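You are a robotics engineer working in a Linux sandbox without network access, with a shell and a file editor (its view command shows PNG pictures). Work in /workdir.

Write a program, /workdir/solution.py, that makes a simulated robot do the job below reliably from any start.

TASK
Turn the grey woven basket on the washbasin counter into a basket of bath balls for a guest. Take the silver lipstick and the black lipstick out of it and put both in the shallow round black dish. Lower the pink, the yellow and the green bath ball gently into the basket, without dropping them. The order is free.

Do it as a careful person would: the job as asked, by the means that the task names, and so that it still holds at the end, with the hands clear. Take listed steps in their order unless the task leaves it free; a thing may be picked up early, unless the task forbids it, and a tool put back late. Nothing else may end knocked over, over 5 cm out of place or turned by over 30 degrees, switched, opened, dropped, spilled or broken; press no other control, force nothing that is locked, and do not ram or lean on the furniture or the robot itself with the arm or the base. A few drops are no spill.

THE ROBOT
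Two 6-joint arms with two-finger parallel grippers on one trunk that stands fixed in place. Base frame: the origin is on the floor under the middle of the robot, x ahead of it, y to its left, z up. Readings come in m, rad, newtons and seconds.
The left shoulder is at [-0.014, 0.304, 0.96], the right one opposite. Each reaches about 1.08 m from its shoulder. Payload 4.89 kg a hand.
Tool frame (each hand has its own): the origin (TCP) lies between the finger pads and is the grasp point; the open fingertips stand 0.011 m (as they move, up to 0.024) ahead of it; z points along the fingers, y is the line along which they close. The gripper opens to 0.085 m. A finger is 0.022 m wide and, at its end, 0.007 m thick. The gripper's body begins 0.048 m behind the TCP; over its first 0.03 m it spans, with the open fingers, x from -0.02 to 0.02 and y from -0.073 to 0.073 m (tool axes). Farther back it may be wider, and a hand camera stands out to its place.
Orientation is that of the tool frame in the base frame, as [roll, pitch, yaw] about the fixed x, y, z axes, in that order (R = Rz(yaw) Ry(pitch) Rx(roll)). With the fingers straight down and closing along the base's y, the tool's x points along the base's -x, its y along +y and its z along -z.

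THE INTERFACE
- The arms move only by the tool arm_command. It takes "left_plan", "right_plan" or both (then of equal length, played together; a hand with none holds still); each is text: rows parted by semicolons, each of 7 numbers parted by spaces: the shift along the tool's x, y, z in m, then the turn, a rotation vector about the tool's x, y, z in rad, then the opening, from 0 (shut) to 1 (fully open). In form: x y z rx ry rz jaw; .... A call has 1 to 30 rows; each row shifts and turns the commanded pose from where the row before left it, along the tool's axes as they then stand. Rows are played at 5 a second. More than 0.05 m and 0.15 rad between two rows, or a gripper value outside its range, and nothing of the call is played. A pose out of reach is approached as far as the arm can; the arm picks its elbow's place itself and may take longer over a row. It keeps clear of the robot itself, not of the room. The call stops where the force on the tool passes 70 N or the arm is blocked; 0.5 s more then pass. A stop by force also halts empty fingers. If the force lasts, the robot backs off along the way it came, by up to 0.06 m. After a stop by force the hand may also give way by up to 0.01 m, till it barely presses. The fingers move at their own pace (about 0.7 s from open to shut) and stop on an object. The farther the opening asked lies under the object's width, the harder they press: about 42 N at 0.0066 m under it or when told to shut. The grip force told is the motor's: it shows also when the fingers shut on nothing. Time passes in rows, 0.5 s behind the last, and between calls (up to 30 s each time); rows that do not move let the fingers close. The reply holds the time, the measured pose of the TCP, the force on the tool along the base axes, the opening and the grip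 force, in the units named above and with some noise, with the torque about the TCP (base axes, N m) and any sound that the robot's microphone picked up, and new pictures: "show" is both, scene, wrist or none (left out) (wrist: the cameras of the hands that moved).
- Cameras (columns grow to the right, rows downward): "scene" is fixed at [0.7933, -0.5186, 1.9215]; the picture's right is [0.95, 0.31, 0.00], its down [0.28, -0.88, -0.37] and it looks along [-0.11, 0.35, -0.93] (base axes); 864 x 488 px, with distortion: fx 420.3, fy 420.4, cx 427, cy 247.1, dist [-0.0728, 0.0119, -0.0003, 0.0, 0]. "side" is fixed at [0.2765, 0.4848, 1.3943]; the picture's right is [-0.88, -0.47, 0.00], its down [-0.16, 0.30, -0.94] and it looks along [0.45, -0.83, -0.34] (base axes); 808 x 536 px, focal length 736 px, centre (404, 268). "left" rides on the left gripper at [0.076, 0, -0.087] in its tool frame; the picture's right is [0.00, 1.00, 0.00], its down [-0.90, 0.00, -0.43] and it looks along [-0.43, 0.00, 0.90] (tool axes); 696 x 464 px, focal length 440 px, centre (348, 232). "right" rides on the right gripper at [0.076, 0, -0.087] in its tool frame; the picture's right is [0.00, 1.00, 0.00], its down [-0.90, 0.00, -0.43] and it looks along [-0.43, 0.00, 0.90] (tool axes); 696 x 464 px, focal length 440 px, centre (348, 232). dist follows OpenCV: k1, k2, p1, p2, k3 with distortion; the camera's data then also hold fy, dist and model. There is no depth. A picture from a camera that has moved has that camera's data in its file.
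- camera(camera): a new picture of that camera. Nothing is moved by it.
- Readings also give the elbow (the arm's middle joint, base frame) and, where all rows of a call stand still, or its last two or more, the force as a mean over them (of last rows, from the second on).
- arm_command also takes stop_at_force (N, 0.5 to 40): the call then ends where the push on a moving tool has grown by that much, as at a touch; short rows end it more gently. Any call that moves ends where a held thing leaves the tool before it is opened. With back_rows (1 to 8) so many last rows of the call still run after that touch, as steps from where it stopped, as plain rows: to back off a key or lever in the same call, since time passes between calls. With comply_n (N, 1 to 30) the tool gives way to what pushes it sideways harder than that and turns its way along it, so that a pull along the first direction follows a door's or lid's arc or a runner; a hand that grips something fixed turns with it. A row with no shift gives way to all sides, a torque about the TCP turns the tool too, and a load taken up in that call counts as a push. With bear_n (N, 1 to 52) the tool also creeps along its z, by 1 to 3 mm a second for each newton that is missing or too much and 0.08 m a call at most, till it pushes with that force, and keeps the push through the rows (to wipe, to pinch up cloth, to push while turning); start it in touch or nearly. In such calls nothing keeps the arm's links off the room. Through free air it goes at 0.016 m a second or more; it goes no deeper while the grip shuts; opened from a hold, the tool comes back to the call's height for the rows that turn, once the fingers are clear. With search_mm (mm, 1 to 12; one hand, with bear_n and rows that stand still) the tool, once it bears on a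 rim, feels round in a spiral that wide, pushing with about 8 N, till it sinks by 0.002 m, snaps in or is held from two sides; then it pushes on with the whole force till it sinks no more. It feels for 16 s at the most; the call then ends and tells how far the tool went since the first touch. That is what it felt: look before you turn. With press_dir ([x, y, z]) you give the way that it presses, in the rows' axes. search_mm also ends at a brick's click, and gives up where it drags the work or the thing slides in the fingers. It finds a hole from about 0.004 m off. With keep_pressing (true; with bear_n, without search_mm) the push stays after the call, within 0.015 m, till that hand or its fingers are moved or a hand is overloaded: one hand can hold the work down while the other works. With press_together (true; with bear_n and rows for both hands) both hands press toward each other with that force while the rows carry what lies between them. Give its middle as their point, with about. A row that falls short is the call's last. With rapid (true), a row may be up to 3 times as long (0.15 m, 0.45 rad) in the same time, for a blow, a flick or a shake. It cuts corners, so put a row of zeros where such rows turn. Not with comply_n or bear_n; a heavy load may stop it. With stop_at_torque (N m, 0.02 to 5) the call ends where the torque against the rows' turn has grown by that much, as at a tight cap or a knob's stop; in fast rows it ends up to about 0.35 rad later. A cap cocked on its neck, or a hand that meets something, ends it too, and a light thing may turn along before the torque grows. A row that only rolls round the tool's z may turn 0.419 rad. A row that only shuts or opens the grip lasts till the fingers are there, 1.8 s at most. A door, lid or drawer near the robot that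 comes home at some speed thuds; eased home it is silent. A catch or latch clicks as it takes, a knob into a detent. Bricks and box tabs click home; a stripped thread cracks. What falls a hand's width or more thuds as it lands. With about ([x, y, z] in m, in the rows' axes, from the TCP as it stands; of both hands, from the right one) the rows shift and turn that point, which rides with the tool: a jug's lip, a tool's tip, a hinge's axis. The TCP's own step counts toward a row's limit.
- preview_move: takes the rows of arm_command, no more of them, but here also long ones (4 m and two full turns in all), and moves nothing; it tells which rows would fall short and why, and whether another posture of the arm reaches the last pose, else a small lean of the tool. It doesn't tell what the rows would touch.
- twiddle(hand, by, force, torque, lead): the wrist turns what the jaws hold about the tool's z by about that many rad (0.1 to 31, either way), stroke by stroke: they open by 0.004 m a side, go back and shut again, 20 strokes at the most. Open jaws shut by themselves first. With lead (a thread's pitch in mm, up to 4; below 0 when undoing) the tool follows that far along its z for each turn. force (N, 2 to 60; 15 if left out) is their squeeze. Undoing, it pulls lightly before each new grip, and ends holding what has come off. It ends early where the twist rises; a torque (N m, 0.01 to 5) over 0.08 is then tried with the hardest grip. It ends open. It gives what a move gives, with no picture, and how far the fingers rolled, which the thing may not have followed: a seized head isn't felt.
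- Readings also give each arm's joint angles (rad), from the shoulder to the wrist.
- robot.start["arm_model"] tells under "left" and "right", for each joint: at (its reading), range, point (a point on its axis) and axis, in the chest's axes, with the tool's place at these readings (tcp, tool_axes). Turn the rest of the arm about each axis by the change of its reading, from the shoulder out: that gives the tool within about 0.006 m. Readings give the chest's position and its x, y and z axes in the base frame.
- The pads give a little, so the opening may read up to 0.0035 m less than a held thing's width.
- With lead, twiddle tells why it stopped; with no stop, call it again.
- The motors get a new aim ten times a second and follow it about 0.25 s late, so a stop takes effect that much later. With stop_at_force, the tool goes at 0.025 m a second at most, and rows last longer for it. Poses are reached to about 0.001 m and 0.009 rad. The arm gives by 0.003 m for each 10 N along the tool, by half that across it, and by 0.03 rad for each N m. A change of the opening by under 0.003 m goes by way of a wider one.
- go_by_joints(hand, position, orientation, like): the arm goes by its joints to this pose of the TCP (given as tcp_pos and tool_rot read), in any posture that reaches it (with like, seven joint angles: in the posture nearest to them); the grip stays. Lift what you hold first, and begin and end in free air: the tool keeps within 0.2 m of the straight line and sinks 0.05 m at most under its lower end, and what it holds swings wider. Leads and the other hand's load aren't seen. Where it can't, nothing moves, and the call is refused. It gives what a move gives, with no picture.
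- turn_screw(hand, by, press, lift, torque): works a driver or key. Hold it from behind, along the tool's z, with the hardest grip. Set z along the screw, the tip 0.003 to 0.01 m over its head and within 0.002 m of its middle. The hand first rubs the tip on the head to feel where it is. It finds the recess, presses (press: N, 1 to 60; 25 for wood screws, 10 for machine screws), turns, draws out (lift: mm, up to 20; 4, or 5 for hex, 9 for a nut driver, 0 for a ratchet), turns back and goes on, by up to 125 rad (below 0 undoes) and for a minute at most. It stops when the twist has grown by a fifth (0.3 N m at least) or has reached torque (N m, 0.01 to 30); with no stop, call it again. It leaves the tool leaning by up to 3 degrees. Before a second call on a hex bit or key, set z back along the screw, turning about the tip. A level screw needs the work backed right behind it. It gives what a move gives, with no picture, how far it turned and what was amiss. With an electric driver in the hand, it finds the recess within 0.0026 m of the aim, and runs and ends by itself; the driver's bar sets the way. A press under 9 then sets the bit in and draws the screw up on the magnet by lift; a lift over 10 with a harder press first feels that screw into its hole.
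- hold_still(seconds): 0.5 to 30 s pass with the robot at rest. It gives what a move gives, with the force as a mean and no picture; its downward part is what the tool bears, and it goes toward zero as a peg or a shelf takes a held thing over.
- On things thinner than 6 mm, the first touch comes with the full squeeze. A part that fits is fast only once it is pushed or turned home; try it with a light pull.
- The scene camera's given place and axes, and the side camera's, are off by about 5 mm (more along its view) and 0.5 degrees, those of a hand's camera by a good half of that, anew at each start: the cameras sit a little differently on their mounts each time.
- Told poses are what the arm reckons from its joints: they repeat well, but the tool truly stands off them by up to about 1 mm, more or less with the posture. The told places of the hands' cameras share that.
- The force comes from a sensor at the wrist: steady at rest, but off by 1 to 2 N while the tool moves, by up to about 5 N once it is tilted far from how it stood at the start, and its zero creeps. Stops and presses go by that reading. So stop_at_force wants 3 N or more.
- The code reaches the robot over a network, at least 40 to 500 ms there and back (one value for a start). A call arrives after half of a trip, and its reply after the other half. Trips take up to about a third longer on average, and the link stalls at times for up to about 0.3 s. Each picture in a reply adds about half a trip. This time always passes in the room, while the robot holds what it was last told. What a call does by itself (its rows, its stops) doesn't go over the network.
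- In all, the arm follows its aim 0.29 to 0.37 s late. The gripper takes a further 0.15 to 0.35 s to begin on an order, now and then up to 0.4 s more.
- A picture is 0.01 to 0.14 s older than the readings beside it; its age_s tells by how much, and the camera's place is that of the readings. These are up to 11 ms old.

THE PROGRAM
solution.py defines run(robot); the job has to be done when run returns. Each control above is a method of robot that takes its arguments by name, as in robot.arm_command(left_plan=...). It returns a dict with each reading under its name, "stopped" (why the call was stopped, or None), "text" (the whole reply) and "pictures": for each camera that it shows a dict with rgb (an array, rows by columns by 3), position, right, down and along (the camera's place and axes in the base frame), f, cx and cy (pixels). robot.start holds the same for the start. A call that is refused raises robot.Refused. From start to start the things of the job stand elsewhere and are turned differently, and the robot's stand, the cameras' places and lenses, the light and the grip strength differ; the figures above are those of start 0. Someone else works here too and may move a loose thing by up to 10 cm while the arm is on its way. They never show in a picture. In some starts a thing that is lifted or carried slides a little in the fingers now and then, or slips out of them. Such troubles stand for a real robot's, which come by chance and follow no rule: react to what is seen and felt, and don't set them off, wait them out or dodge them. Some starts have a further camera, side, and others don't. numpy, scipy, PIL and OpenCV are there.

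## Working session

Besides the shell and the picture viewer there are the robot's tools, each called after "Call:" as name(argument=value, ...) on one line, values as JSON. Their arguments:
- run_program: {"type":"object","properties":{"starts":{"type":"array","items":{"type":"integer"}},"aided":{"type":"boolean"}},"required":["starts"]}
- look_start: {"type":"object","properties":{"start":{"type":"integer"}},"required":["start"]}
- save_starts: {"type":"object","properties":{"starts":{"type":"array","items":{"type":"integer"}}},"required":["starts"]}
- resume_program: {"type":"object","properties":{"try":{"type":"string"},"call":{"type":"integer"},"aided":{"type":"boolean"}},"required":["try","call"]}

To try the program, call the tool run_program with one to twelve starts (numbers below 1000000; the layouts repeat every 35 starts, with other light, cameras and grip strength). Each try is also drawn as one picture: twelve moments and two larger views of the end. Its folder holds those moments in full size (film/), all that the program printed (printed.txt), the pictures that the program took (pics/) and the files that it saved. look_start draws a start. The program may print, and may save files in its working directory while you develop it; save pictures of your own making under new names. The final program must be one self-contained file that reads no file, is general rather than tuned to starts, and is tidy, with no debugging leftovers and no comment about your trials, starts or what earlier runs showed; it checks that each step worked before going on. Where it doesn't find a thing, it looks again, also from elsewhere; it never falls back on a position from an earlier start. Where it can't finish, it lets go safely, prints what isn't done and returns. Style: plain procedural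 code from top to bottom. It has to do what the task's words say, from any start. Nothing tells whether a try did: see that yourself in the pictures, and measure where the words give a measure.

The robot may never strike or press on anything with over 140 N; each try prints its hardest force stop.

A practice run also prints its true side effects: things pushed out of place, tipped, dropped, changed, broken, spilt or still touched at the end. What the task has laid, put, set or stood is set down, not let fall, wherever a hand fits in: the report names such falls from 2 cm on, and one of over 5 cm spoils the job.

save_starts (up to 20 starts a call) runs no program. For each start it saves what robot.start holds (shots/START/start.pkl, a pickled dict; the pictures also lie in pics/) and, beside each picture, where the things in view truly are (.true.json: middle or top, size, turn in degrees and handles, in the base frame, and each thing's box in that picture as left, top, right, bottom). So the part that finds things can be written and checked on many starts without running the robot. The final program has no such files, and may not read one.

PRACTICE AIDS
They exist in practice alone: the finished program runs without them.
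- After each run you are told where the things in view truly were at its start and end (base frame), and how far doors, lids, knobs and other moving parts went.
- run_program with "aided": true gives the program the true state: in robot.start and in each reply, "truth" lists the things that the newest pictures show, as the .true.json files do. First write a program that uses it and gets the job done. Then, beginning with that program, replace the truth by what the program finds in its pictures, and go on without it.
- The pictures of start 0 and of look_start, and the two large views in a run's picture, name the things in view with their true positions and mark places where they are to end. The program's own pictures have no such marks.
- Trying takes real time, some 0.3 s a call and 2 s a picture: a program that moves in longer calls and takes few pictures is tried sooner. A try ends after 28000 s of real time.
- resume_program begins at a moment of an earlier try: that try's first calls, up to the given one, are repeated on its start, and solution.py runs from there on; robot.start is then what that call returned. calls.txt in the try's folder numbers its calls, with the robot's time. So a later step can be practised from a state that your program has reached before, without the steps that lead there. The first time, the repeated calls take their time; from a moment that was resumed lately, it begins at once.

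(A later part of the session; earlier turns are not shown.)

```bash
cd /workdir && wc -l src/*.py && cat build.sh
```

```text
  112 src/a_head.py
   94 src/b1_match.py
   65 src/b2_shapes.py
  270 src/b3_see.py
  315 src/c_robot.py
  341 src/d_plan.py
  280 src/e_task.py
   72 src/z_aided.py
   57 src/z_log.py
    3 src/z_table.py
 1609 total
#!/bin/bash
# build.sh final | log | aided
cd /workdir/src
case "$1" in
 aided) cat a_head.py c_robot.py d_plan.py e_task.py z_table.py z_aided.py z_log.py;;
 log) cat a_head.py b1_match.py b2_shapes.py b3_see.py c_robot.py d_plan.py e_task.py z_log.py;;
 *) cat a_head.py b1_match.py b2_shapes.py b3_see.py c_robot.py d_plan.py e_task.py;;
esac > ../${2:-solution.py}
```

```bash
cd /workdir && cat src/a_head.py src/c_robot.py
```

```text
"""Empty the basket of its two lipsticks into the dish, then lower the three bath balls into it.

The counter is found in the fixed camera's picture and the loose things with a hand camera. Each
grasp, set-down and path is chosen by a search that keeps hand and arm clear of the room, and each
is looked at again just before it is made and checked afterwards. Lengths are in m, angles in rad.
"""
from functools import lru_cache
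from types import SimpleNamespace

import cv2
import numpy as np
from scipy.optimize import linear_sum_assignment
from scipy.sparse.csgraph import dijkstra
from scipy.spatial.transform import Rotation

UP = np.array([0.0, 0.0, 1.0])

# The furniture, in the counter's own frame: the origin is its back corner at the side wall,
# u points toward the mirror, v toward the side wall, and heights count from its top.
COUNTER_Z = 0.85
COUNTER_SIZE = (0.516, 0.98)
BASIN_MIDDLE, BASIN_RADII, BASIN_RIM = (-0.256, -0.489), (0.238, 0.270), 0.02
KEEP_OUT = np.array([
    [[0.0, -2.0, -1.0], [1.0, 2.0, 2.0]],         # mirror wall
    [[-0.36, 0.0, -1.0], [1.0, 2.0, 2.0]],        # side wall
    [[-1.2, -2.0, -1.0], [1.0, -0.96, 2.0]],      # far wall
    [[-0.555, 0.0, -1.0], [0.0, 2.0, 0.235]],     # shelf
    [[-0.48, -0.01, 0.22], [0.0, 2.0, 0.45]],     # what stands on the shelf
    [[-0.88, 0.10, 0.48], [0.0, 2.0, 2.0]],       # water heater
    [[-0.09, -0.33, 0.0], [0.0, 0.0, 0.195]],     # toiletries along the mirror
    [[-0.21, -0.53, 0.0], [0.0, -0.45, 0.13]],    # tap
], np.float32)

# The things of the job.
BASKET_INNER = np.array([0.0595, 0.0495])         # half length and half width
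BASKET_WALL, BASKET_HEIGHT = 0.0037, 0.088
FLOOR_Z, RIM_Z = COUNTER_Z + 0.004, COUNTER_Z + BASKET_HEIGHT
DISH_RADIUS, DISH_HEIGHT, POST_RADIUS, POST_HEIGHT = 0.0545, 0.022, 0.0045, 0.125
POST_PLACES = DISH_RADIUS * np.c_[np.cos(np.radians(range(0, 360, 3))), np.sin(np.radians(range(0, 360, 3)))]
BALL_RADIUS, BALL_MIDDLE = 0.025, 0.022           # a ball stands on a small flat
BALL_PROFILE = ((-1, -0.6, -0.35, 0, 0.33, 0.6, 1), (0.024, 0.0277, 0.0271, 0.0248, 0.0238, 0.0248, 0.024))
STICK_RADIUS, STICK_LENGTH, CAP_RADIUS, CAP_LENGTH = 0.0105, 0.072, 0.0102, 0.044
STICK_TOP_Z = FLOOR_Z + STICK_LENGTH
DISH_FLOOR_Z = COUNTER_Z + 0.005
BALL_TINTS = {"pink": (0.07, -0.17), "yellow": (-0.02, 0.08), "green": (-0.17, -0.045)}      # log R/G and G/B
COLOURS = tuple(BALL_TINTS)
SPOTS = (np.arange(-17, 18) * 0.002, np.arange(-12, 13) * 0.002)      # places for a ball along and across the basket
CORNER_SPOTS = np.array([(1, 1), (1, -1), (-1, 1), (-1, -1)]) * (BASKET_INNER - BALL_RADIUS)
SURVEY_POINTS = [(-0.29, -0.14, 0.44), (-0.16, -0.15, 0.32), (-0.42, -0.13, 0.3), (-0.4, -0.35, 0.4), (-0.3, -0.8, 0.4)]

BLURS = (1, 1.6, 3, 6)                            # edges are matched at these tolerances, in pixels
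GLARE = np.log(238)                               # a brighter pixel has lost its tint

# The hand.
FULL_OPENING = 0.085
CAMERA_PLACE = np.array([0.076, 0.0, -0.087])
STICK_OPENINGS, BALL_OPENINGS = (0.034, 0.028), (0.07, 0.06)
RELEASE_OPENING, RIM_OPENING = 0.054, 0.018
BALL_GRIP = 0.004                                 # how far the fingertips reach past a ball's middle
EMPTY_HOVER, BALL_HOVER, STICK_HOVER = RIM_Z + 0.045, RIM_Z + 0.065, RIM_Z + 0.09
LIFT_STEP = 0.00025                               # heights over the basket's floor are tabulated in these steps
ROOMY, SMALL_SHIFT = 450, 0.03                    # ways to let go that are plenty; a shift that needn't be undone
ROOM_MARGIN, ARM_MARGIN, PATH_MARGIN = 0.008, 0.012, 0.008


class Setback(Exception):
    """A step did not work out; the job looks again and goes on from what it sees."""


def unit(v):
    return v / np.linalg.norm(v, axis=-1, keepdims=True)


def at_height(xy, z):
    xy = np.asarray(xy, float)[..., :2]
    return np.concatenate([xy, np.broadcast_to(np.asarray(z, float)[..., None], xy.shape[:-1] + (1,))], -1)


def apart(a, b):
    """Distance as seen from above."""
    return np.linalg.norm(np.asarray(a)[..., :2] - np.asarray(b)[..., :2], axis=-1)


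def to_local(frame, points):
    """Base x and y in the axes of a frame (x, y, turn)."""
    c, s = float(np.cos(frame[2])), float(np.sin(frame[2]))
    x, y = points[..., 0] - float(frame[0]), points[..., 1] - float(frame[1])
    return np.stack([c * x + s * y, c * y - s * x], -1)


def to_base(frame, points):
    c, s = np.cos(frame[2]), np.sin(frame[2])
    points = np.asarray(points, float)
    x, y = points[..., 0], points[..., 1]
    return np.stack([frame[0] + c * x - s * y, frame[1] + s * x + c * y], -1)


def combinations(*values):
    return np.stack(np.meshgrid(*values, indexing="ij"), -1).reshape(-1, len(values))


def ring(count):
    angles = np.arange(count) * 2 * np.pi / count
    return np.stack([np.cos(angles), np.sin(angles)], -1)


def in_basket(job, point):
    return job.basket is not None and np.all(np.abs(to_local(job.basket, point)) < BASKET_INNER + BASKET_WALL / 2, -1)


def in_dish(job, point):
    return job.dish is not None and apart(point, job.dish) < DISH_RADIUS - 0.008


# ---------------------------------------------------------------- the robot's shape and reach

def finger_joint(width):
    """Sideways place and height behind the TCP of the joint that carries a finger."""
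    side = width / 2 + 0.0075
    return side, 0.0775 - np.sqrt(0.0575 ** 2 - (side - 0.0132) ** 2)


def tip_ahead(width):
    return 0.0445 - finger_joint(width)[1]


@lru_cache(maxsize=None)
def finger_points(width):
    """Points along the outer edges of both fingers and their links, in the tool frame."""
    side, joint = finger_joint(width)
    swing = np.arcsin(0.037 / 0.0575) - np.arcsin((side - 0.0132) / 0.0575)
    crank = (0.0371 + 0.0315 * np.cos(swing) + 0.0038 * np.sin(swing),
             0.0835 - 0.0315 * np.sin(swing) + 0.0038 * np.cos(swing))
    pad, tip = width / 2, -tip_ahead(width)
    outer = [(0.011, pad, tip), (0.011, pad + 0.0065, tip), (0.011, pad + 0.0125, tip + 0.006),
             (0.011, pad + 0.0125, tip + 0.037), (0.0135, pad + 0.0145, tip + 0.039),
             (0.0135, side + 0.021, joint + 0.001), (0.0135, side + 0.0242, joint + 0.0055), (0.0135, *crank)]
    inner = [(0.0195, side + 0.0055, joint - 0.004), (0.0195, 0.019, 0.074)]
    back = [(0.0, y, h) for _, y, h in outer[1:4]]
    points = []
    for line, spacing in ((outer, 0.0035), (back, 0.006), (inner, 0.012)):
        for a, b in zip(line, line[1:]):
            count = int(np.linalg.norm(np.subtract(a, b)) / spacing) + 1
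            points.extend(np.linspace(a, b, count, endpoint=False))
        points.append(line[-1])
    return np.unique(np.concatenate([np.array(points) * (sx, sy, -1) for sx in (1, -1) for sy in (1, -1)]), axis=0)


def hand_spheres(width):
    """The whole hand as rows of x, y, z and radius in the tool frame."""
    fingers = finger_points(round(width, 4))
    body = [(0, y, -h, r) for y, h, r in ((0, 0.066, 0.02), (0.022, 0.08, 0.023), (-0.022, 0.08, 0.023))]
    body += [(0, 0, -h, 0.041) for h in (0.115, 0.14, 0.165)]
    body += [(-0.042, y, -h, 0.019) for y in (-0.008, 0.008) for h in (0.092, 0.112)]
    body += [(0.08, 0, -0.1, 0.024), (0.05, 0, -0.115, 0.012)]
    return np.vstack([np.c_[fingers, np.zeros(len(fingers))], body])


def read_arm(start, hand):
    """Link lengths from the arm's model. The left arm is handled as the mirror image of a right one."""
    model = start["arm_model"][hand]
    point, axis = np.array(model["point"]), np.array(model["axis"])
    mirror = np.array([1.0, 1.0 if hand == "right" else -1.0, 1.0])
    offsets = (point - point[0]) @ axis[1] * mirror[1]
    return SimpleNamespace(
        mirror=mirror, base=(point[0] + start["chest position"]) * mirror,
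        upper_offset=offsets[1], fore_offset=offsets[3], wrist_offset=offsets[5],
        upper=np.linalg.norm(np.cross(point[3] - point[1], axis[1])), fore=np.linalg.norm(point[4] - point[3]),
        wrist=abs((point[6] - point[5]) @ axis[5]), tool=abs((model["tcp"] - point[5]) @ axis[6]),
        limits=np.array(model["range"])[[0, 1, 3, 4, 5, 6]])


def wrist_axes(arm, places, pointing):
    """For mirrored tool places and directions: wrist centre, arm heading, arm plane's normal, wrist link."""
    centre = places - arm.tool * pointing
    away = centre - arm.base
    heading = np.arctan2(away[:, 1], away[:, 0]) - np.arcsin(np.minimum(arm.wrist_offset / apart(centre, arm.base), 1))
    normal = np.stack([-np.sin(heading), np.cos(heading), 0 * heading], -1)
    return centre, heading, normal, unit(np.cross(pointing, normal))


def posture(arm, places, turns):
    """Joint angles, whether they are usable, and the arm as spheres, for many tool poses."""
    pointing, across = turns[:, :, 2] * arm.mirror, turns[:, :, 0] * arm.mirror
    centre, heading, normal, link = wrist_axes(arm, places * arm.mirror, pointing)
    ahead = np.cross(normal, UP)
    wrist = centre - arm.wrist * link
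    out, up = np.sum((wrist - arm.base) * ahead, -1), wrist[:, 2] - arm.base[2]
    bend = np.arccos(np.clip((out ** 2 + up ** 2 - arm.upper ** 2 - arm.fore ** 2) / (2 * arm.upper * arm.fore), -1, 1))
    lift = np.arctan2(out, up) - np.arctan2(arm.fore * np.sin(bend), arm.upper + arm.fore * np.cos(bend))
    dip = np.arctan2(-link[:, 2], np.sum(link * ahead, -1))
    swing = np.arccos(np.clip(np.sum(pointing * normal, -1), -1, 1))
    roll = np.arctan2(np.sum(across * np.cross(link, pointing), -1), -np.sum(across * link, -1))
    joints = np.stack([heading, lift, bend, lift + bend - dip, swing, roll], -1)
    usable = np.all((joints > arm.limits[:, 0] + 0.12) & (joints < arm.limits[:, 1] - 0.12), -1)
    usable &= (bend > 0.25) & (np.sin(swing) > 0.4)
    upper = arm.upper * (np.sin(lift)[:, None] * ahead + np.cos(lift)[:, None] * UP)
    shoulder, elbow = arm.base + arm.upper_offset * normal, arm.base + upper + arm.fore_offset * normal
    fore_end = wrist + (arm.fore_offset - arm.wrist_offset) * normal
    links = [(shoulder, shoulder + upper, 0.064, 6), (shoulder + upper, elbow, 0.064, 3),
             (elbow, fore_end, 0.044, 10), (fore_end - 0.02 * normal, wrist, 0.042, 5),
             (wrist - 0.02 * link, centre, 0.042, 4), (centre - 0.02 * pointing, centre + 0.05 * pointing, 0.042, 3)]
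    spheres = np.concatenate([np.linspace(a, b, count, axis=1) for a, b, _, count in links], 1) * arm.mirror
    radii = np.concatenate([[radius] * count for _, _, radius, count in links])
    return joints, usable, spheres, radii


def rolled(arm, places, pointing, roll):
    """Tool orientations from the fingers' direction and the angle of the last joint."""
    mirrored = pointing * arm.mirror
    link = wrist_axes(arm, places * arm.mirror, mirrored)[3]
    across = (np.sin(roll)[:, None] * np.cross(link, mirrored) - np.cos(roll)[:, None] * link) * arm.mirror
    return np.stack([across, np.cross(pointing, across), pointing], -1)


def hand_turns(angles):
    """Fingers-down orientations for rows of heading of the tool's x, lean about its x and lean about its y."""
    return Rotation.from_euler("ZXY", np.asarray(angles) + (0, np.pi, 0)).as_matrix()


def placed(places, turns, points):
    """Tool frame points in the base frame for many poses."""
    return (places[:, None] + points @ turns.transpose(0, 2, 1)).astype(np.float32)


# ---------------------------------------------------------------- clearances

def box_gap(points, low, high):
    return np.linalg.norm(np.maximum(np.maximum(low - points, points - high), 0), axis=-1)


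def upright_gap(sideways, above):
    """Distance to an upright body, from the distances to its outline and over its top."""
    return np.hypot(np.maximum(sideways, 0), np.maximum(above, 0)) + np.minimum(np.maximum(sideways, above), 0)


def rod_gap(points, a, b):
    along = np.clip((points - a) @ (b - a) / np.sum((b - a) ** 2), 0, 1)
    return np.linalg.norm(points - a - along[..., None] * (b - a), axis=-1)


def room_gap(job, points):
    local = np.concatenate([to_local(job.counter, points), points[..., 2:] - COUNTER_Z], -1)
    return np.min([box_gap(local, low, high) for low, high in KEEP_OUT], 0) - job.doubt


def basin_gap(job, points):
    return (np.linalg.norm((to_local(job.counter, points) - BASIN_MIDDLE) / BASIN_RADII, axis=-1) - 1) * min(BASIN_RADII)


def thing_gap(job, points, skip):
    """Distance to the counter top and to what stands on it, apart from the thing to skip."""
    height = points[..., 2] - COUNTER_Z
    gaps = [upright_gap(-COUNTER_SIZE[0] - to_local(job.counter, points)[..., 0], height),
            upright_gap(basin_gap(job, points), height - BASIN_RIM)]
    if job.basket is not None and skip is not job.basket:
        beyond = np.max(np.abs(to_local(job.basket, points)) - BASKET_INNER - BASKET_WALL / 2, -1)
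        gaps += [upright_gap(np.abs(beyond) - BASKET_WALL / 2, height - BASKET_HEIGHT),
                 upright_gap(beyond, points[..., 2] - FLOOR_Z)]
    if job.dish is not None:
        gaps.append(upright_gap(np.abs(apart(points, job.dish) - DISH_RADIUS) - 0.003, height - DISH_HEIGHT))
        gaps += [upright_gap(apart(points, post) - POST_RADIUS - 0.004, height - POST_HEIGHT - 0.005)
                 for post in job.posts]
    gaps += [np.linalg.norm(points - ball, axis=-1) - BALL_RADIUS for ball in job.balls.values()
             if ball is not skip and not (skip is job.basket and in_basket(job, ball))]
    for stick in job.sticks:
        if stick is not skip:
            inset = unit(stick[1] - stick[0]) * 0.007
            gaps.append(rod_gap(points, stick[0] + inset, stick[1] - inset) - STICK_RADIUS - 0.001)
    return np.min(gaps, 0)


def clearance(job, hand, places, turns, width, skip=None, load=()):
    """For many poses: slack toward the room and the other arm (below 0 where unusable), and gap to the things."""
    slack, gap = np.full(len(places), -1.0), np.full(len(places), -1.0)
    _, usable, spheres, radii = posture(job.arms[hand], places, turns)
    body = np.vstack([hand_spheres(width), *load])
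    own = hand_spheres(width)
    coarse = own[(own[:, 3] > 0) | (np.arange(len(own)) % 3 == 0)]
    other = job.resting[hand]
    for rows in np.array_split(np.flatnonzero(usable), usable.sum() // 500 + 1):
        arm = spheres[rows].astype(np.float32)
        between = np.linalg.norm(arm[:, ::2, None] - other[:, :3], axis=-1) - radii[::2, None] - other[:, 3]
        slack[rows] = np.minimum(np.min(room_gap(job, arm) - radii, 1) - ARM_MARGIN, between.min((1, 2)) - 0.04)
        rows, arm = rows[slack[rows] > -0.02], arm[slack[rows] > -0.02]
        room = room_gap(job, placed(places[rows], turns[rows], coarse[:, :3])) - coarse[:, 3]
        slack[rows] = np.minimum(slack[rows], room.min(1) - ROOM_MARGIN)
        slack[rows] = np.minimum(slack[rows], np.min(thing_gap(job, arm[:, 9:], skip) - radii[9:], 1) - ARM_MARGIN)
        rows = rows[slack[rows] > -0.02]
        gap[rows] = np.min(thing_gap(job, placed(places[rows], turns[rows], body[:, :3]), skip) - body[:, 3], 1)
    return slack, gap


def strain(job, hand, places, turns, slack):
    """Cost of poses for being near the room or the end of reach, far from the present pose, or like a failed one."""
    arm = job.arms[hand]
    joints = posture(arm, places, turns)[0]
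    now = posture(arm, *(part[None] for part in job.aim[hand]))[0][0]
    cost = 40 * np.maximum(0.02 - slack, 0) + 1.5 * np.maximum(0.6 - joints[:, 2], 0)
    cost += 0.08 * np.abs(joints[:, 5] - now[5]) + 0.5 * (hand != job.hand)
    cost += 0.4 * (np.einsum("nij,ij->n", turns, job.aim[hand][1]) < 2.997)
    for place, turn in job.failed_poses:
        cost += (apart(places, place) < 0.012) & (np.einsum("nij,ij->n", turns, turn) > 2.85)
    return np.where(slack >= 0, cost, np.inf)


def rate(job, hand, places, turns, width, hover, wanted, skip=None, load=()):
    """Cost of working at poses that are reached straight down from the hover height; wanted is a roomy gap."""
    cost = np.full(len(places), np.inf)
    slack, gap = clearance(job, hand, places, turns, width, skip, load)
    rows = np.flatnonzero((slack >= 0) & (gap > -0.0005))
    above = clearance(job, hand, at_height(places[rows], hover), turns[rows], width, skip, load)[0]
    cost[rows] = strain(job, hand, places[rows], turns[rows], np.minimum(slack[rows], above))
    return cost + 4 * np.maximum(1 - gap / wanted, 0) ** 2


# ---------------------------------------------------------------- moving

def measured_pose(reading, hand):
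    turn = Rotation.from_euler("xyz", reading[hand + "_tool_rot"]).as_matrix()
    return np.array(reading[hand + "_tcp_pos"], float), turn


def straight(arm, a, b, step, turn_step):
    """Poses along the straight way from pose a to pose b, with the last joint turning evenly."""
    rolls = posture(arm, np.array([a[0], b[0]]), np.array([a[1], b[1]]))[0][:, 5]
    fine = np.linspace(0, 1, 9)
    for _ in range(2):
        places = a[0] + fine[:, None] * (b[0] - a[0])
        pointing = unit(a[1][:, 2] + fine[:, None] * (b[1][:, 2] - a[1][:, 2]))
        turns = rolled(arm, places, pointing, rolls[0] + fine * (rolls[1] - rolls[0]))
        sweep = Rotation.from_matrix(turns[:-1].transpose(0, 2, 1) @ turns[1:]).magnitude().max() * (len(fine) - 1)
        fine = np.linspace(0, 1, int(max(np.linalg.norm(b[0] - a[0]) / step, sweep / turn_step)) + 2)
    return places, turns


def command(job, hand, rows, **options):
    jaw = np.clip(job.width[hand] / FULL_OPENING, 0, 1)
    plan = "; ".join(" ".join("%.5f" % value for value in (*row, jaw)) for row in rows)
    try:
        job.reading = job.robot.arm_command(**{hand + "_plan": plan}, **options)
    except job.robot.Refused as refusal:
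        raise Setback("a move was refused: %s" % refusal)
    return job.reading["stopped"]


def move(job, place, turn=None, step=0.04, touch=None):
    """Move the working hand straight to a pose. With touch (N), stop at contact; tells if it stopped.

    Rows count from the commanded pose, which is not told: it is tracked, and drawn toward the readings.
    """
    hand = job.hand
    start = job.aim[hand]
    goal = (place, start[1] if turn is None else turn)
    places, turns = straight(job.arms[hand], start, goal, step, 0.12)
    back = turns[:-1].transpose(0, 2, 1)
    rows = np.c_[np.einsum("nij,nj->ni", back, np.diff(places, axis=0)), Rotation.from_matrix(back @ turns[1:]).as_rotvec()]
    options = {"stop_at_force": touch} if touch else {}
    for first in range(0, len(rows), 30):
        stopped = command(job, hand, rows[first:first + 30], **options)
        reached = measured_pose(job.reading, hand)
        if stopped or np.linalg.norm(reached[0] - places[min(first + 30, len(rows))]) > 0.006:
            job.aim[hand] = reached
            if not touch:
                raise Setback("a move ended early: %s" % (stopped or "the hand fell short"))
            return True
    job.aim[hand] = ((goal[0] + reached[0]) / 2, Rotation.from_matrix([goal[1], reached[1]]).mean().as_matrix())
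    return False


def set_opening(job, width):
    """Open or shut the working hand and return the width that it then reads."""
    job.width[job.hand] = width
    command(job, job.hand, [[0] * 6] * 2)
    return job.reading[job.hand + "_opening"]


def travel(job, place, turn):
    """Take the working hand to a pose in free air, by way of other poses where the straight way isn't clear."""
    hand, arm = job.hand, job.arms[job.hand]
    width = job.reading[hand + "_opening"] if job.load else job.width[hand]
    load = job.load.spheres if job.load else ()
    ends = np.array([job.aim[hand][0], place]), np.array([job.aim[hand][1], turn])
    rolls = posture(arm, *ends)[0][:, 5]
    random = np.random.default_rng(0)
    share = np.r_[[0, 1] * 3, random.random(150)]
    shift = np.vstack([np.outer([0.02, 0.02, 0.05, 0.05, 0.1, 0.1], UP), random.normal((0, 0, 0.05), 0.08, (150, 3))])
    places = ends[0][0] + share[:, None] * (ends[0][1] - ends[0][0]) + shift
    pointing = ends[1][0, :, 2] + share[:, None] * (ends[1][1, :, 2] - ends[1][0, :, 2])
    pointing[6:] += random.normal(0, 0.15, (150, 3))
    share[6:] = np.clip(share[6:] + random.normal(0, 0.4, 150), 0, 1)
    turns = rolled(arm, places, unit(pointing), rolls[0] + share * (rolls[1] - rolls[0]))
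    places, turns = np.vstack([ends[0], places]), np.vstack([ends[1], turns])
    slack, gap = clearance(job, hand, places, turns, width, load=load)
    keep = np.r_[0, 1, 2 + np.flatnonzero((slack[2:] > 0) & (gap[2:] > PATH_MARGIN))[:50]]
    places, turns, slack, gap = places[keep], turns[keep], slack[keep], gap[keep]
    rolls = posture(arm, places, turns)[0][:, 5]
    length = np.linalg.norm(places[:, None] - places, axis=-1) + 0.03 * np.abs(rolls[:, None] - rolls) + 0.03
    clear = set()
    for _ in range(300):
        total, before = dijkstra(length, indices=0, return_predecessors=True)
        if not np.isfinite(total[1]):
            break
        route = [1]
        while route[0] != 0:
            route.insert(0, before[route[0]])
        for a, b in zip(route, route[1:]):
            if (a, b) not in clear:
                way = straight(arm, (places[a], turns[a]), (places[b], turns[b]), 0.01, 0.1)
                way_slack, way_gap = clearance(job, hand, *way, width, load=load)
                if (way_slack.min() < min(0, slack[a], slack[b]) - 0.002
                        or way_gap.min() < min(PATH_MARGIN, gap[a], gap[b]) - 0.001):
                    length[a, b] = length[b, a] = 0
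                    break
                clear.add((a, b))
        else:
            for node in route[1:]:
                move(job, places[node], turns[node], step=0.03 if job.load else 0.04)
            return
    raise Setback("no clear way for the %s hand" % hand)


def take_over(job, hand):
    """Make this the working hand; the other one first goes back to where it began."""
    if hand != job.hand:
        travel(job, *job.home[job.hand])
        job.hand = hand
```

```bash
cd /workdir && cat src/d_plan.py
```

```text
# ---------------------------------------------------------------- choosing grasps and places

def choice(hand, places, turns, cost, **more):
    best = int(np.argmin(cost))
    return SimpleNamespace(hand=hand, place=places[best], turn=turns[best], cost=cost[best], entry=np.zeros(3), **more)


def cheapest(choices, what):
    best = min(choices, key=lambda option: option.cost, default=None)
    if best is None or not np.isfinite(best.cost):
        raise Setback("no clear pose to " + what)
    return best


def headings(count):
    return np.arange(count) * 2 * np.pi / count


def stick_load(stick, place, turn):
    """A lipstick as it lies in a hand that grips it at this pose."""
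    ends = (stick - place) @ turn
    inset = unit(ends[1] - ends[0]) * STICK_RADIUS
    spheres = np.c_[np.linspace(ends[0] + inset, ends[1] - inset, 6), np.full(6, STICK_RADIUS)]
    return SimpleNamespace(colour=None, source=stick, ends=ends, spheres=spheres, up=UP @ turn,
                           width=2 * STICK_RADIUS, carry=STICK_HOVER)


def ball_load(colour, ball, centre, up):
    spheres = np.r_[centre, BALL_RADIUS][None]
    return SimpleNamespace(colour=colour, source=ball, spheres=spheres, up=up, width=2 * BALL_RADIUS, carry=BALL_HOVER)


def best_grasp(job, hand, thing, places, turns, cost, openings, carry, wanted):
    """The cheapest of many grasps of a thing, with the wider of two openings where there is room for it."""
    narrow = cost + rate(job, hand, places, turns, openings[1], carry, wanted, skip=thing) + 0.4
    wide, rows = np.full(len(cost), np.inf), np.argsort(narrow)[:40]
    wide[rows] = cost[rows] + rate(job, hand, places[rows], turns[rows], openings[0], carry, wanted, skip=thing)
    opening = openings[0] if wide.min() < narrow.min() else openings[1]
    return choice(hand, places, turns, np.minimum(wide, narrow), hover=EMPTY_HOVER, opening=opening)


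def stick_grasp(job, hand, stick, lean):
    """The best grasp of a lipstick with a given lean about the line along which the fingers close."""
    axis = unit(stick[1] - stick[0])
    if axis[2] > 0.9:
        heading, behind, aside = combinations(headings(48), [0.011, 0.008], [0, -0.004, 0.004]).T
        grip = stick[1] - behind[:, None] * axis
        cost = 150 * (0.011 - behind) + 100 * np.abs(aside)
    else:
        heading, along, aside = combinations(np.arctan2(axis[1], axis[0]) + headings(2), np.arange(-2, 3) * 0.01, [0]).T
        behind = np.full(len(along), 0.007 - 0.011 * abs(np.sin(lean)))
        grip = stick.mean(0) + along[:, None] * axis
        cost = 60 * np.abs(along)
    turns = hand_turns(np.c_[heading, 0 * heading, np.full(len(heading), lean)])
    places = grip - aside[:, None] * turns[:, :, 0] - (tip_ahead(2 * STICK_RADIUS) - behind)[:, None] * turns[:, :, 2]
    grasp = best_grasp(job, hand, stick, places, turns, cost + 2 * abs(lean), STICK_OPENINGS, STICK_HOVER, 0.005)
    grasp.load = stick_load(stick, grasp.place, grasp.turn)
    return grasp


def set_down_pose(job, hand, load, spots, floor, spot_cost):
    """The best pose at which to set a held thing down on one of the spots, lying or standing as it was."""
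    for post in job.posts:
        spot_cost = spot_cost + 15 * np.maximum(0.06 - apart(spots, post), 0)
    for stick in job.sticks:
        if stick is not load.source:
            spot_cost = spot_cost + 40 * np.maximum(0.04 - apart(spots, stick.mean(0)), 0)
    heading, spot = combinations(headings(36), np.arange(len(spots))).T
    spot = spot.astype(int)
    turns = (Rotation.from_euler("z", heading[:, None]) * Rotation.align_vectors([UP], [load.up])[0]).as_matrix()
    lowest = np.min(load.spheres[:, :3] @ load.up - load.spheres[:, 3])
    places = at_height(spots[spot] - (turns @ load.spheres[:, :3].mean(0))[:, :2], floor - lowest)
    opening = load.width + 0.009
    cost = rate(job, hand, places + 0.004 * UP, turns, opening, load.carry, 0.008, load.source, load.spheres)
    return choice(hand, places, turns, cost + spot_cost[spot], hover=load.carry, opening=opening)


def plan_stick_place(job, hand, load):
    """In the dish if this grip allows it, else in the middle of the basket, where another grip can be taken."""
    spots = job.dish + 0.021 * ring(12)
    poses = [set_down_pose(job, hand, load, spots, DISH_FLOOR_Z, np.zeros(len(spots)))]
    if poses[0].cost > 4 and apart(load.source.mean(0), job.basket) > 0.022:
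        spots = to_base(job.basket, combinations([-0.016, 0, 0.016], [-0.006, 0, 0.006]))
        poses.append(set_down_pose(job, hand, load, spots, FLOOR_Z, 5 + 30 * apart(spots, job.basket)))
    return min(poses, key=lambda pose: pose.cost)


def plan_stick(job):
    """The grasp of a lipstick that is easiest both to make and to take to the dish."""
    leans = np.radians([0, -10, 10, -18, 18, -26, 26, -32, 32, -38, 38, -44, 44, -50, 50])
    grasps = [stick_grasp(job, hand, stick, lean) for stick in sticks_to_move(job) for hand in job.arms for lean in leans]
    complete = []
    for grasp in sorted(grasps, key=lambda option: option.cost):
        if grasp.cost < min([np.inf] + [option.cost - 0.4 for option in complete]):
            grasp.cost += plan_stick_place(job, grasp.hand, grasp.load).cost
            complete.append(grasp)
    return cheapest(complete, "take a lipstick")


@lru_cache(maxsize=None)
def release_turns():
    """Hand orientations, in the basket's axes, among which a ball's release is chosen."""
    return hand_turns(combinations(headings(60), np.radians([-30, -24, -18, -12, -6, 0, 6, 12, 18, 24, 30]),
                                   np.radians([-36, -24, -12, 0, 12, 24, 36])))


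def in_steps(lifts):
    return np.clip(np.ceil(lifts / LIFT_STEP), 0, 255).astype(np.uint8)


@lru_cache(maxsize=None)
def wall_lifts():
    """How far over the floor a held ball must stay for the fingers to open, by orientation and spot."""
    points = placed(-release_turns() @ held_centre(), release_turns(), finger_points(RELEASE_OPENING))
    over_rim = in_steps(RIM_Z + 0.001 - FLOOR_Z - BALL_MIDDLE - points[:, :, 2:])
    walls = []
    for axis, spots in enumerate(SPOTS):
        outside = np.abs(points[:, :, axis, None] + spots.astype(np.float32)) > BASKET_INNER[axis] - 0.001
        fits = np.abs(spots) + BALL_RADIUS < BASKET_INNER[axis] - 0.001
        walls.append(np.where(fits, np.max(outside * over_rim, 1), 255))
    return np.maximum(walls[0][:, :, None], walls[1][:, None, :])


@lru_cache(maxsize=None)
def neighbour_lifts():
    """The lift that another ball forces, by orientation and by the offset between the two spots."""
    turns, fingers = release_turns(), finger_points(RELEASE_OPENING)
    x, y = (np.r_[spots + spots[0], spots[1:] + spots[-1]].astype(np.float32) for spots in SPOTS)
    lifts = np.tile(np.sqrt(np.maximum(0.0505 ** 2 - x[:, None] ** 2 - y ** 2, 0)), (len(turns), 1, 1))
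    tips = fingers[(fingers[:, 2] > 0.012) | (np.abs(fingers[:, 2] - 0.002) < 0.002)]
    for point in placed(-turns @ held_centre(), turns, tips).transpose(1, 2, 0)[..., None, None]:
        square = (0.026 ** 2 - (point[0] + x[:, None]) ** 2) - (point[1] + y) ** 2
        np.maximum(lifts, (square > 0) * (np.sqrt(np.abs(square)) - point[2]), out=lifts)
    return in_steps(lifts)


def held_centre():
    return (tip_ahead(2 * BALL_RADIUS) - BALL_GRIP) * UP


def next_to(lifts, beside, spot):
    """The lifts once a further ball lies at a spot."""
    _, columns, rows = lifts.shape
    i, j = (int(np.argmin(np.abs(spots + value))) for spots, value in zip(SPOTS, spot))
    return np.maximum(lifts, beside[:, i:i + columns, j:j + rows])


def lift_cost(lifts):
    return (lifts * np.float32(LIFT_STEP / 0.006)) ** 2


def release_options(job, hand):
    """The hand orientations that can be used at the basket where it stands, with their lifts.

    Those that leave the ball high up are taken only where there are few others.
    """
    lowest = wall_lifts().min((1, 2)) * LIFT_STEP
    turns, kept = Rotation.from_euler("z", job.basket[2]).as_matrix() @ release_turns(), []
    for rows in (np.flatnonzero(lowest < 0.022), np.flatnonzero((lowest >= 0.022) & (lowest < 0.036))):
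        if not kept or 0 < len(kept[0]) < 100:
            trial = SimpleNamespace(hand=hand, turns=turns[rows], lifts=wall_lifts()[rows])
            kept.append(rows[np.isfinite(rate_releases(job, trial, lift_cost(trial.lifts) + off_middle())[2])])
    rows = np.concatenate(kept) if len(kept[0]) else [np.argmax(lowest)]
    return SimpleNamespace(hand=hand, turns=turns[rows], lifts=wall_lifts()[rows], beside=neighbour_lifts()[rows],
                           low_ones=len(kept[0]))


def off_middle():
    return (30 * np.hypot(SPOTS[0][:, None], SPOTS[1])).astype(np.float32)


def rate_releases(job, options, spot_cost, most=None):
    """For each orientation, or the most promising, at its cheapest spot: the tool's place, the lift, the cost."""
    rows = np.arange(len(spot_cost))
    i, j = np.unravel_index(spot_cost.reshape(len(rows), -1).argmin(1), spot_cost.shape[1:])
    lift, cost = options.lifts[rows, i, j] * LIFT_STEP, np.full(len(rows), np.inf)
    balls = at_height(to_base(job.basket, np.c_[SPOTS[0][i], SPOTS[1][j]]), FLOOR_Z + BALL_MIDDLE + lift)
    places = balls - options.turns @ held_centre()
    rows = np.argsort(spot_cost[rows, i, j])[:most]
    cost[rows] = spot_cost[rows, i[rows], j[rows]] + rate(
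        job, options.hand, places[rows], options.turns[rows], RELEASE_OPENING, BALL_HOVER, 0.003, skip=job.basket)
    return places, lift, cost


def can_push(spots, corner, other):
    """Whether a ball at a spot has a free way to a corner past another ball, and room for the fingers behind it."""
    way = corner - spots
    along = np.clip(np.sum((other - spots) * way, -1) / np.sum(way ** 2, -1), 0, 1)
    fingers = spots - (BALL_RADIUS + 0.011) * unit(way)
    free = (apart(spots + along[..., None] * way, other) > 0.047) & (apart(fingers, other) > 0.04)
    return free & np.all(np.abs(fingers) < BASKET_INNER - 0.016, -1)


def spot_costs(options, taken):
    """Lifts and costs for the next ball, given the spots taken; the second ball leaves room for the third."""
    lifts = options.lifts
    for spot in taken:
        lifts = next_to(lifts, options.beside, spot)
    cost = lift_cost(lifts) + off_middle() * (len(taken) == 0)
    if len(taken) == 1:
        lowest = lifts.min(0)
        after = np.full(lowest.shape, lift_cost(255))
        for corner in CORNER_SPOTS:
            pushable = can_push(combinations(*SPOTS), corner, taken[0]).reshape(after.shape)
            after[pushable] = np.minimum(after[pushable], lift_cost(next_to(lifts, options.beside, corner).min()) + 4)
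        useful = np.argsort(lifts.min((1, 2)))[:600]
        some, beside = lifts[useful], options.beside[useful]
        for i, j in zip(*np.unravel_index(np.argsort(lowest, axis=None)[:200], lowest.shape)):
            after[i, j] = min(after[i, j], lift_cost(next_to(some, beside, (SPOTS[0][i], SPOTS[1][j])).min()))
        cost += after
    return lifts, cost


def spots_taken(job, without=None):
    return [to_local(job.basket, ball) for ball in job.balls.values() if in_basket(job, ball) and ball is not without]


def basket_place(job, hand, up=-UP):
    """The best pose at which to let go of a ball; up, in tool axes, is the way that its top faces."""
    options = release_options(job, hand)
    options.lifts, cost = spot_costs(options, spots_taken(job))
    cost += 2 * np.arccos(options.turns[:, 2] @ up * 0.9999)[:, None, None]
    places, lift, cost = rate_releases(job, options, cost, 150)
    pose = choice(hand, places, options.turns, cost, lift=lift[np.argmin(cost)], hover=BALL_HOVER, opening=RELEASE_OPENING)
    ball, roomy = pose.place + pose.turn @ held_centre(), BASKET_INNER - BALL_RADIUS - 0.007
    pose.entry = at_height(to_base(job.basket, np.clip(to_local(job.basket, ball), -roomy, roomy)) - ball[:2], 0)
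    return pose


def plan_ball(job):
    """The grasp of a bath ball that is easiest, leaning much as the hand will have to lean in the basket."""
    centre = held_centre()
    turns = hand_turns(combinations(headings(24), np.radians(np.arange(-24, 25, 8)), np.radians(np.arange(-36, 37, 12))))
    grasps = []
    for hand in sorted(job.arms, key=lambda name: name != job.hand):
        if any(grasp.cost < 5 for grasp in grasps):
            break
        release = basket_place(job, hand)
        tipping = 2 * np.arccos(turns[:, 2] @ release.turn[2] * 0.9999)
        for colour in balls_to_move(job) if np.isfinite(release.cost) else ():
            ball = job.balls[colour]
            cost = tipping + (apart(ball, job.aim[hand][0]) > 0.03) + 100 * max(release.lift - 0.012, 0)
            grasps.append(best_grasp(job, hand, ball, ball - turns @ centre, turns, cost, BALL_OPENINGS, BALL_HOVER, 0.008))
            grasps[-1].load = ball_load(colour, ball, centre, grasps[-1].turn[2])
    return cheapest(grasps, "take a bath ball")


def push_pose(job, hand, ball, goal, cramped):
    """The best way to slide a ball in the basket to a goal with a side or the back of the shut fingers."""
    way, leans = unit(goal - ball), np.radians(np.arange(-42, 43, 6) if cramped else np.arange(-32, 33, 8))
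    askews, heights = (np.arange(-2, 3) * 0.3, [0.005, 0.011]) if cramped else ([0, -0.3, 0.3], [-0.002, 0.005])
    quarter, askew, side_lean, lean, high = combinations(range(4), askews, leans, leans, heights).T
    facing = Rotation.from_euler("z", quarter[:, None] * np.pi / 2).as_matrix()
    turns = hand_turns(np.c_[np.arctan2(way[1], way[0]) + askew, side_lean, lean]) @ facing
    contact = facing[:, 0] * (BALL_RADIUS + np.array([0.011, 0.011, 0])) + np.outer(tip_ahead(0) + high, UP)
    places = ball - np.einsum("nij,nj->ni", turns, contact) - 0.003 * way
    shift = goal - ball + 0.003 * way
    cost = 2 * np.abs(lean) + np.abs(side_lean) + 2 * np.abs(askew) + 150 * np.maximum(high, 0) + 0.5 * (quarter % 2)
    for share in (0, 1):
        rows = np.isfinite(cost)
        cost[rows] += rate(job, hand, places[rows] + share * shift, turns[rows], 0.0, EMPTY_HOVER, 0.004, skip=ball)
    return choice(hand, places, turns, cost, ball=ball, shift=shift, hover=EMPTY_HOVER, opening=0.0)


def plan_push(job):
    """A push of a ball into a corner that lets the next balls be lowered further, or None if none is worth it."""
    if not spots_taken(job):
        return None
    options = max((release_options(job, hand) for hand in job.arms), key=lambda option: option.low_ones)
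    present = spot_costs(options, spots_taken(job))[1].min()
    goals = []
    for ball in job.balls.values():
        spot, others = to_local(job.basket, ball), spots_taken(job, ball)
        for corner in CORNER_SPOTS if in_basket(job, ball) else ():
            if apart(corner, spot) > 0.004 and all(can_push(spot, corner, other) for other in others):
                forecast = spot_costs(options, others + [corner])[1].min()
                goals += [(ball, at_height(to_base(job.basket, corner), ball[2]), forecast)] * int(forecast < present - 2.5)
    best = None
    for cramped in (False, True):
        for ball, goal, forecast in sorted(goals, key=lambda each: each[2]):
            for hand in job.arms if forecast + 5 * cramped < (best.cost - 3 if best else np.inf) else ():
                push = push_pose(job, hand, ball, goal, cramped)
                push.cost += forecast
                if push.cost < (best.cost if best else present + 5):
                    best = push
    return best


def with_basket_shifted(job, shift):
    """What the counter would be like with the basket shifted, leaving out what is in it."""
    balls = {colour: job.balls[colour] for colour in balls_to_move(job)}
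    sticks = [stick for stick in job.sticks if not in_basket(job, stick.mean(0))]
    return SimpleNamespace(**{**vars(job), "basket": job.basket + shift, "balls": balls, "sticks": sticks})


def freedom(job, shift):
    """The logarithm of the number of ways in which a hand could let a ball go low in the shifted basket."""
    count = max(release_options(with_basket_shifted(job, shift), hand).low_ones for hand in job.arms)
    return np.log(np.clip(count, 1, ROOMY))


def can_slide(job, shift):
    """Whether the basket's way is free, and it then leaves room to take the balls."""
    after = with_basket_shifted(job, shift)
    frames = np.linspace(job.basket, after.basket, 6)
    walls = at_height(moved_by(frames, rim_outline(BASKET_WALL, 12))[:, :, 0], COUNTER_Z + 0.015)
    gaps = [thing_gap(after, walls, after.basket), room_gap(job, walls),
            to_local(job.counter, walls)[..., 0] + COUNTER_SIZE[0] - 0.01]
    gaps = np.min(gaps + [apart(walls, ball) - BALL_RADIUS - 0.01 for ball in after.balls.values()], 0)
    return np.all(gaps[1:] > np.minimum(gaps[0] - 0.001, 0.003))


def rim_grasp(job, shift):
    """The best grasp of the basket's wall with which to shift it."""
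    quarter, flip, along, lean = combinations(range(4), [0, 2], [-0.03, 0, 0.03], np.radians(range(-40, 41, 10))).T
    facing = job.basket[2] + quarter * np.pi / 2
    turns = hand_turns(np.c_[facing + (flip + 1) * np.pi / 2, 0 * lean, lean])
    grips = to_base((*job.basket[:2], facing), np.c_[BASKET_INNER[quarter.astype(int) % 2] + BASKET_WALL / 2, along])
    places = at_height(grips, RIM_Z - 0.014) - tip_ahead(BASKET_WALL) * turns[:, :, 2]
    cost = 2 * np.abs(lean) + 20 * np.abs(along) + (0 if can_slide(job, shift) else np.inf)
    grasps = []
    for hand in job.arms:
        total = cost + rate(job, hand, places, turns, RIM_OPENING, EMPTY_HOVER, 0.005)
        total += rate(with_basket_shifted(job, shift), hand, places + shift, turns, RIM_OPENING, EMPTY_HOVER, 0.005)
        grasps.append(choice(hand, places, turns, total, hover=EMPTY_HOVER, opening=RIM_OPENING))
    return min(grasps, key=lambda grasp: grasp.cost)


def plan_shift(job):
    """A shift of the basket out of a cramped or far place, or None if none is needed or worth it."""
    best, most = None, freedom(job, np.zeros(3)) + 0.1
    shifts = combinations(np.arange(-6, 7) * 0.012, np.arange(-6, 7) * 0.012, [0])
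    for shift in sorted(shifts, key=np.linalg.norm):
        effort = 6 * np.linalg.norm(shift) + 0.1 * (np.linalg.norm(job.shifted + shift) > SMALL_SHIFT)
        if np.log(ROOMY) - effort > most and can_slide(job, shift):
            merit = freedom(job, shift) - effort
            if merit > most and np.isfinite(rim_grasp(job, shift).cost):
                best, most = shift, merit
    return best
```

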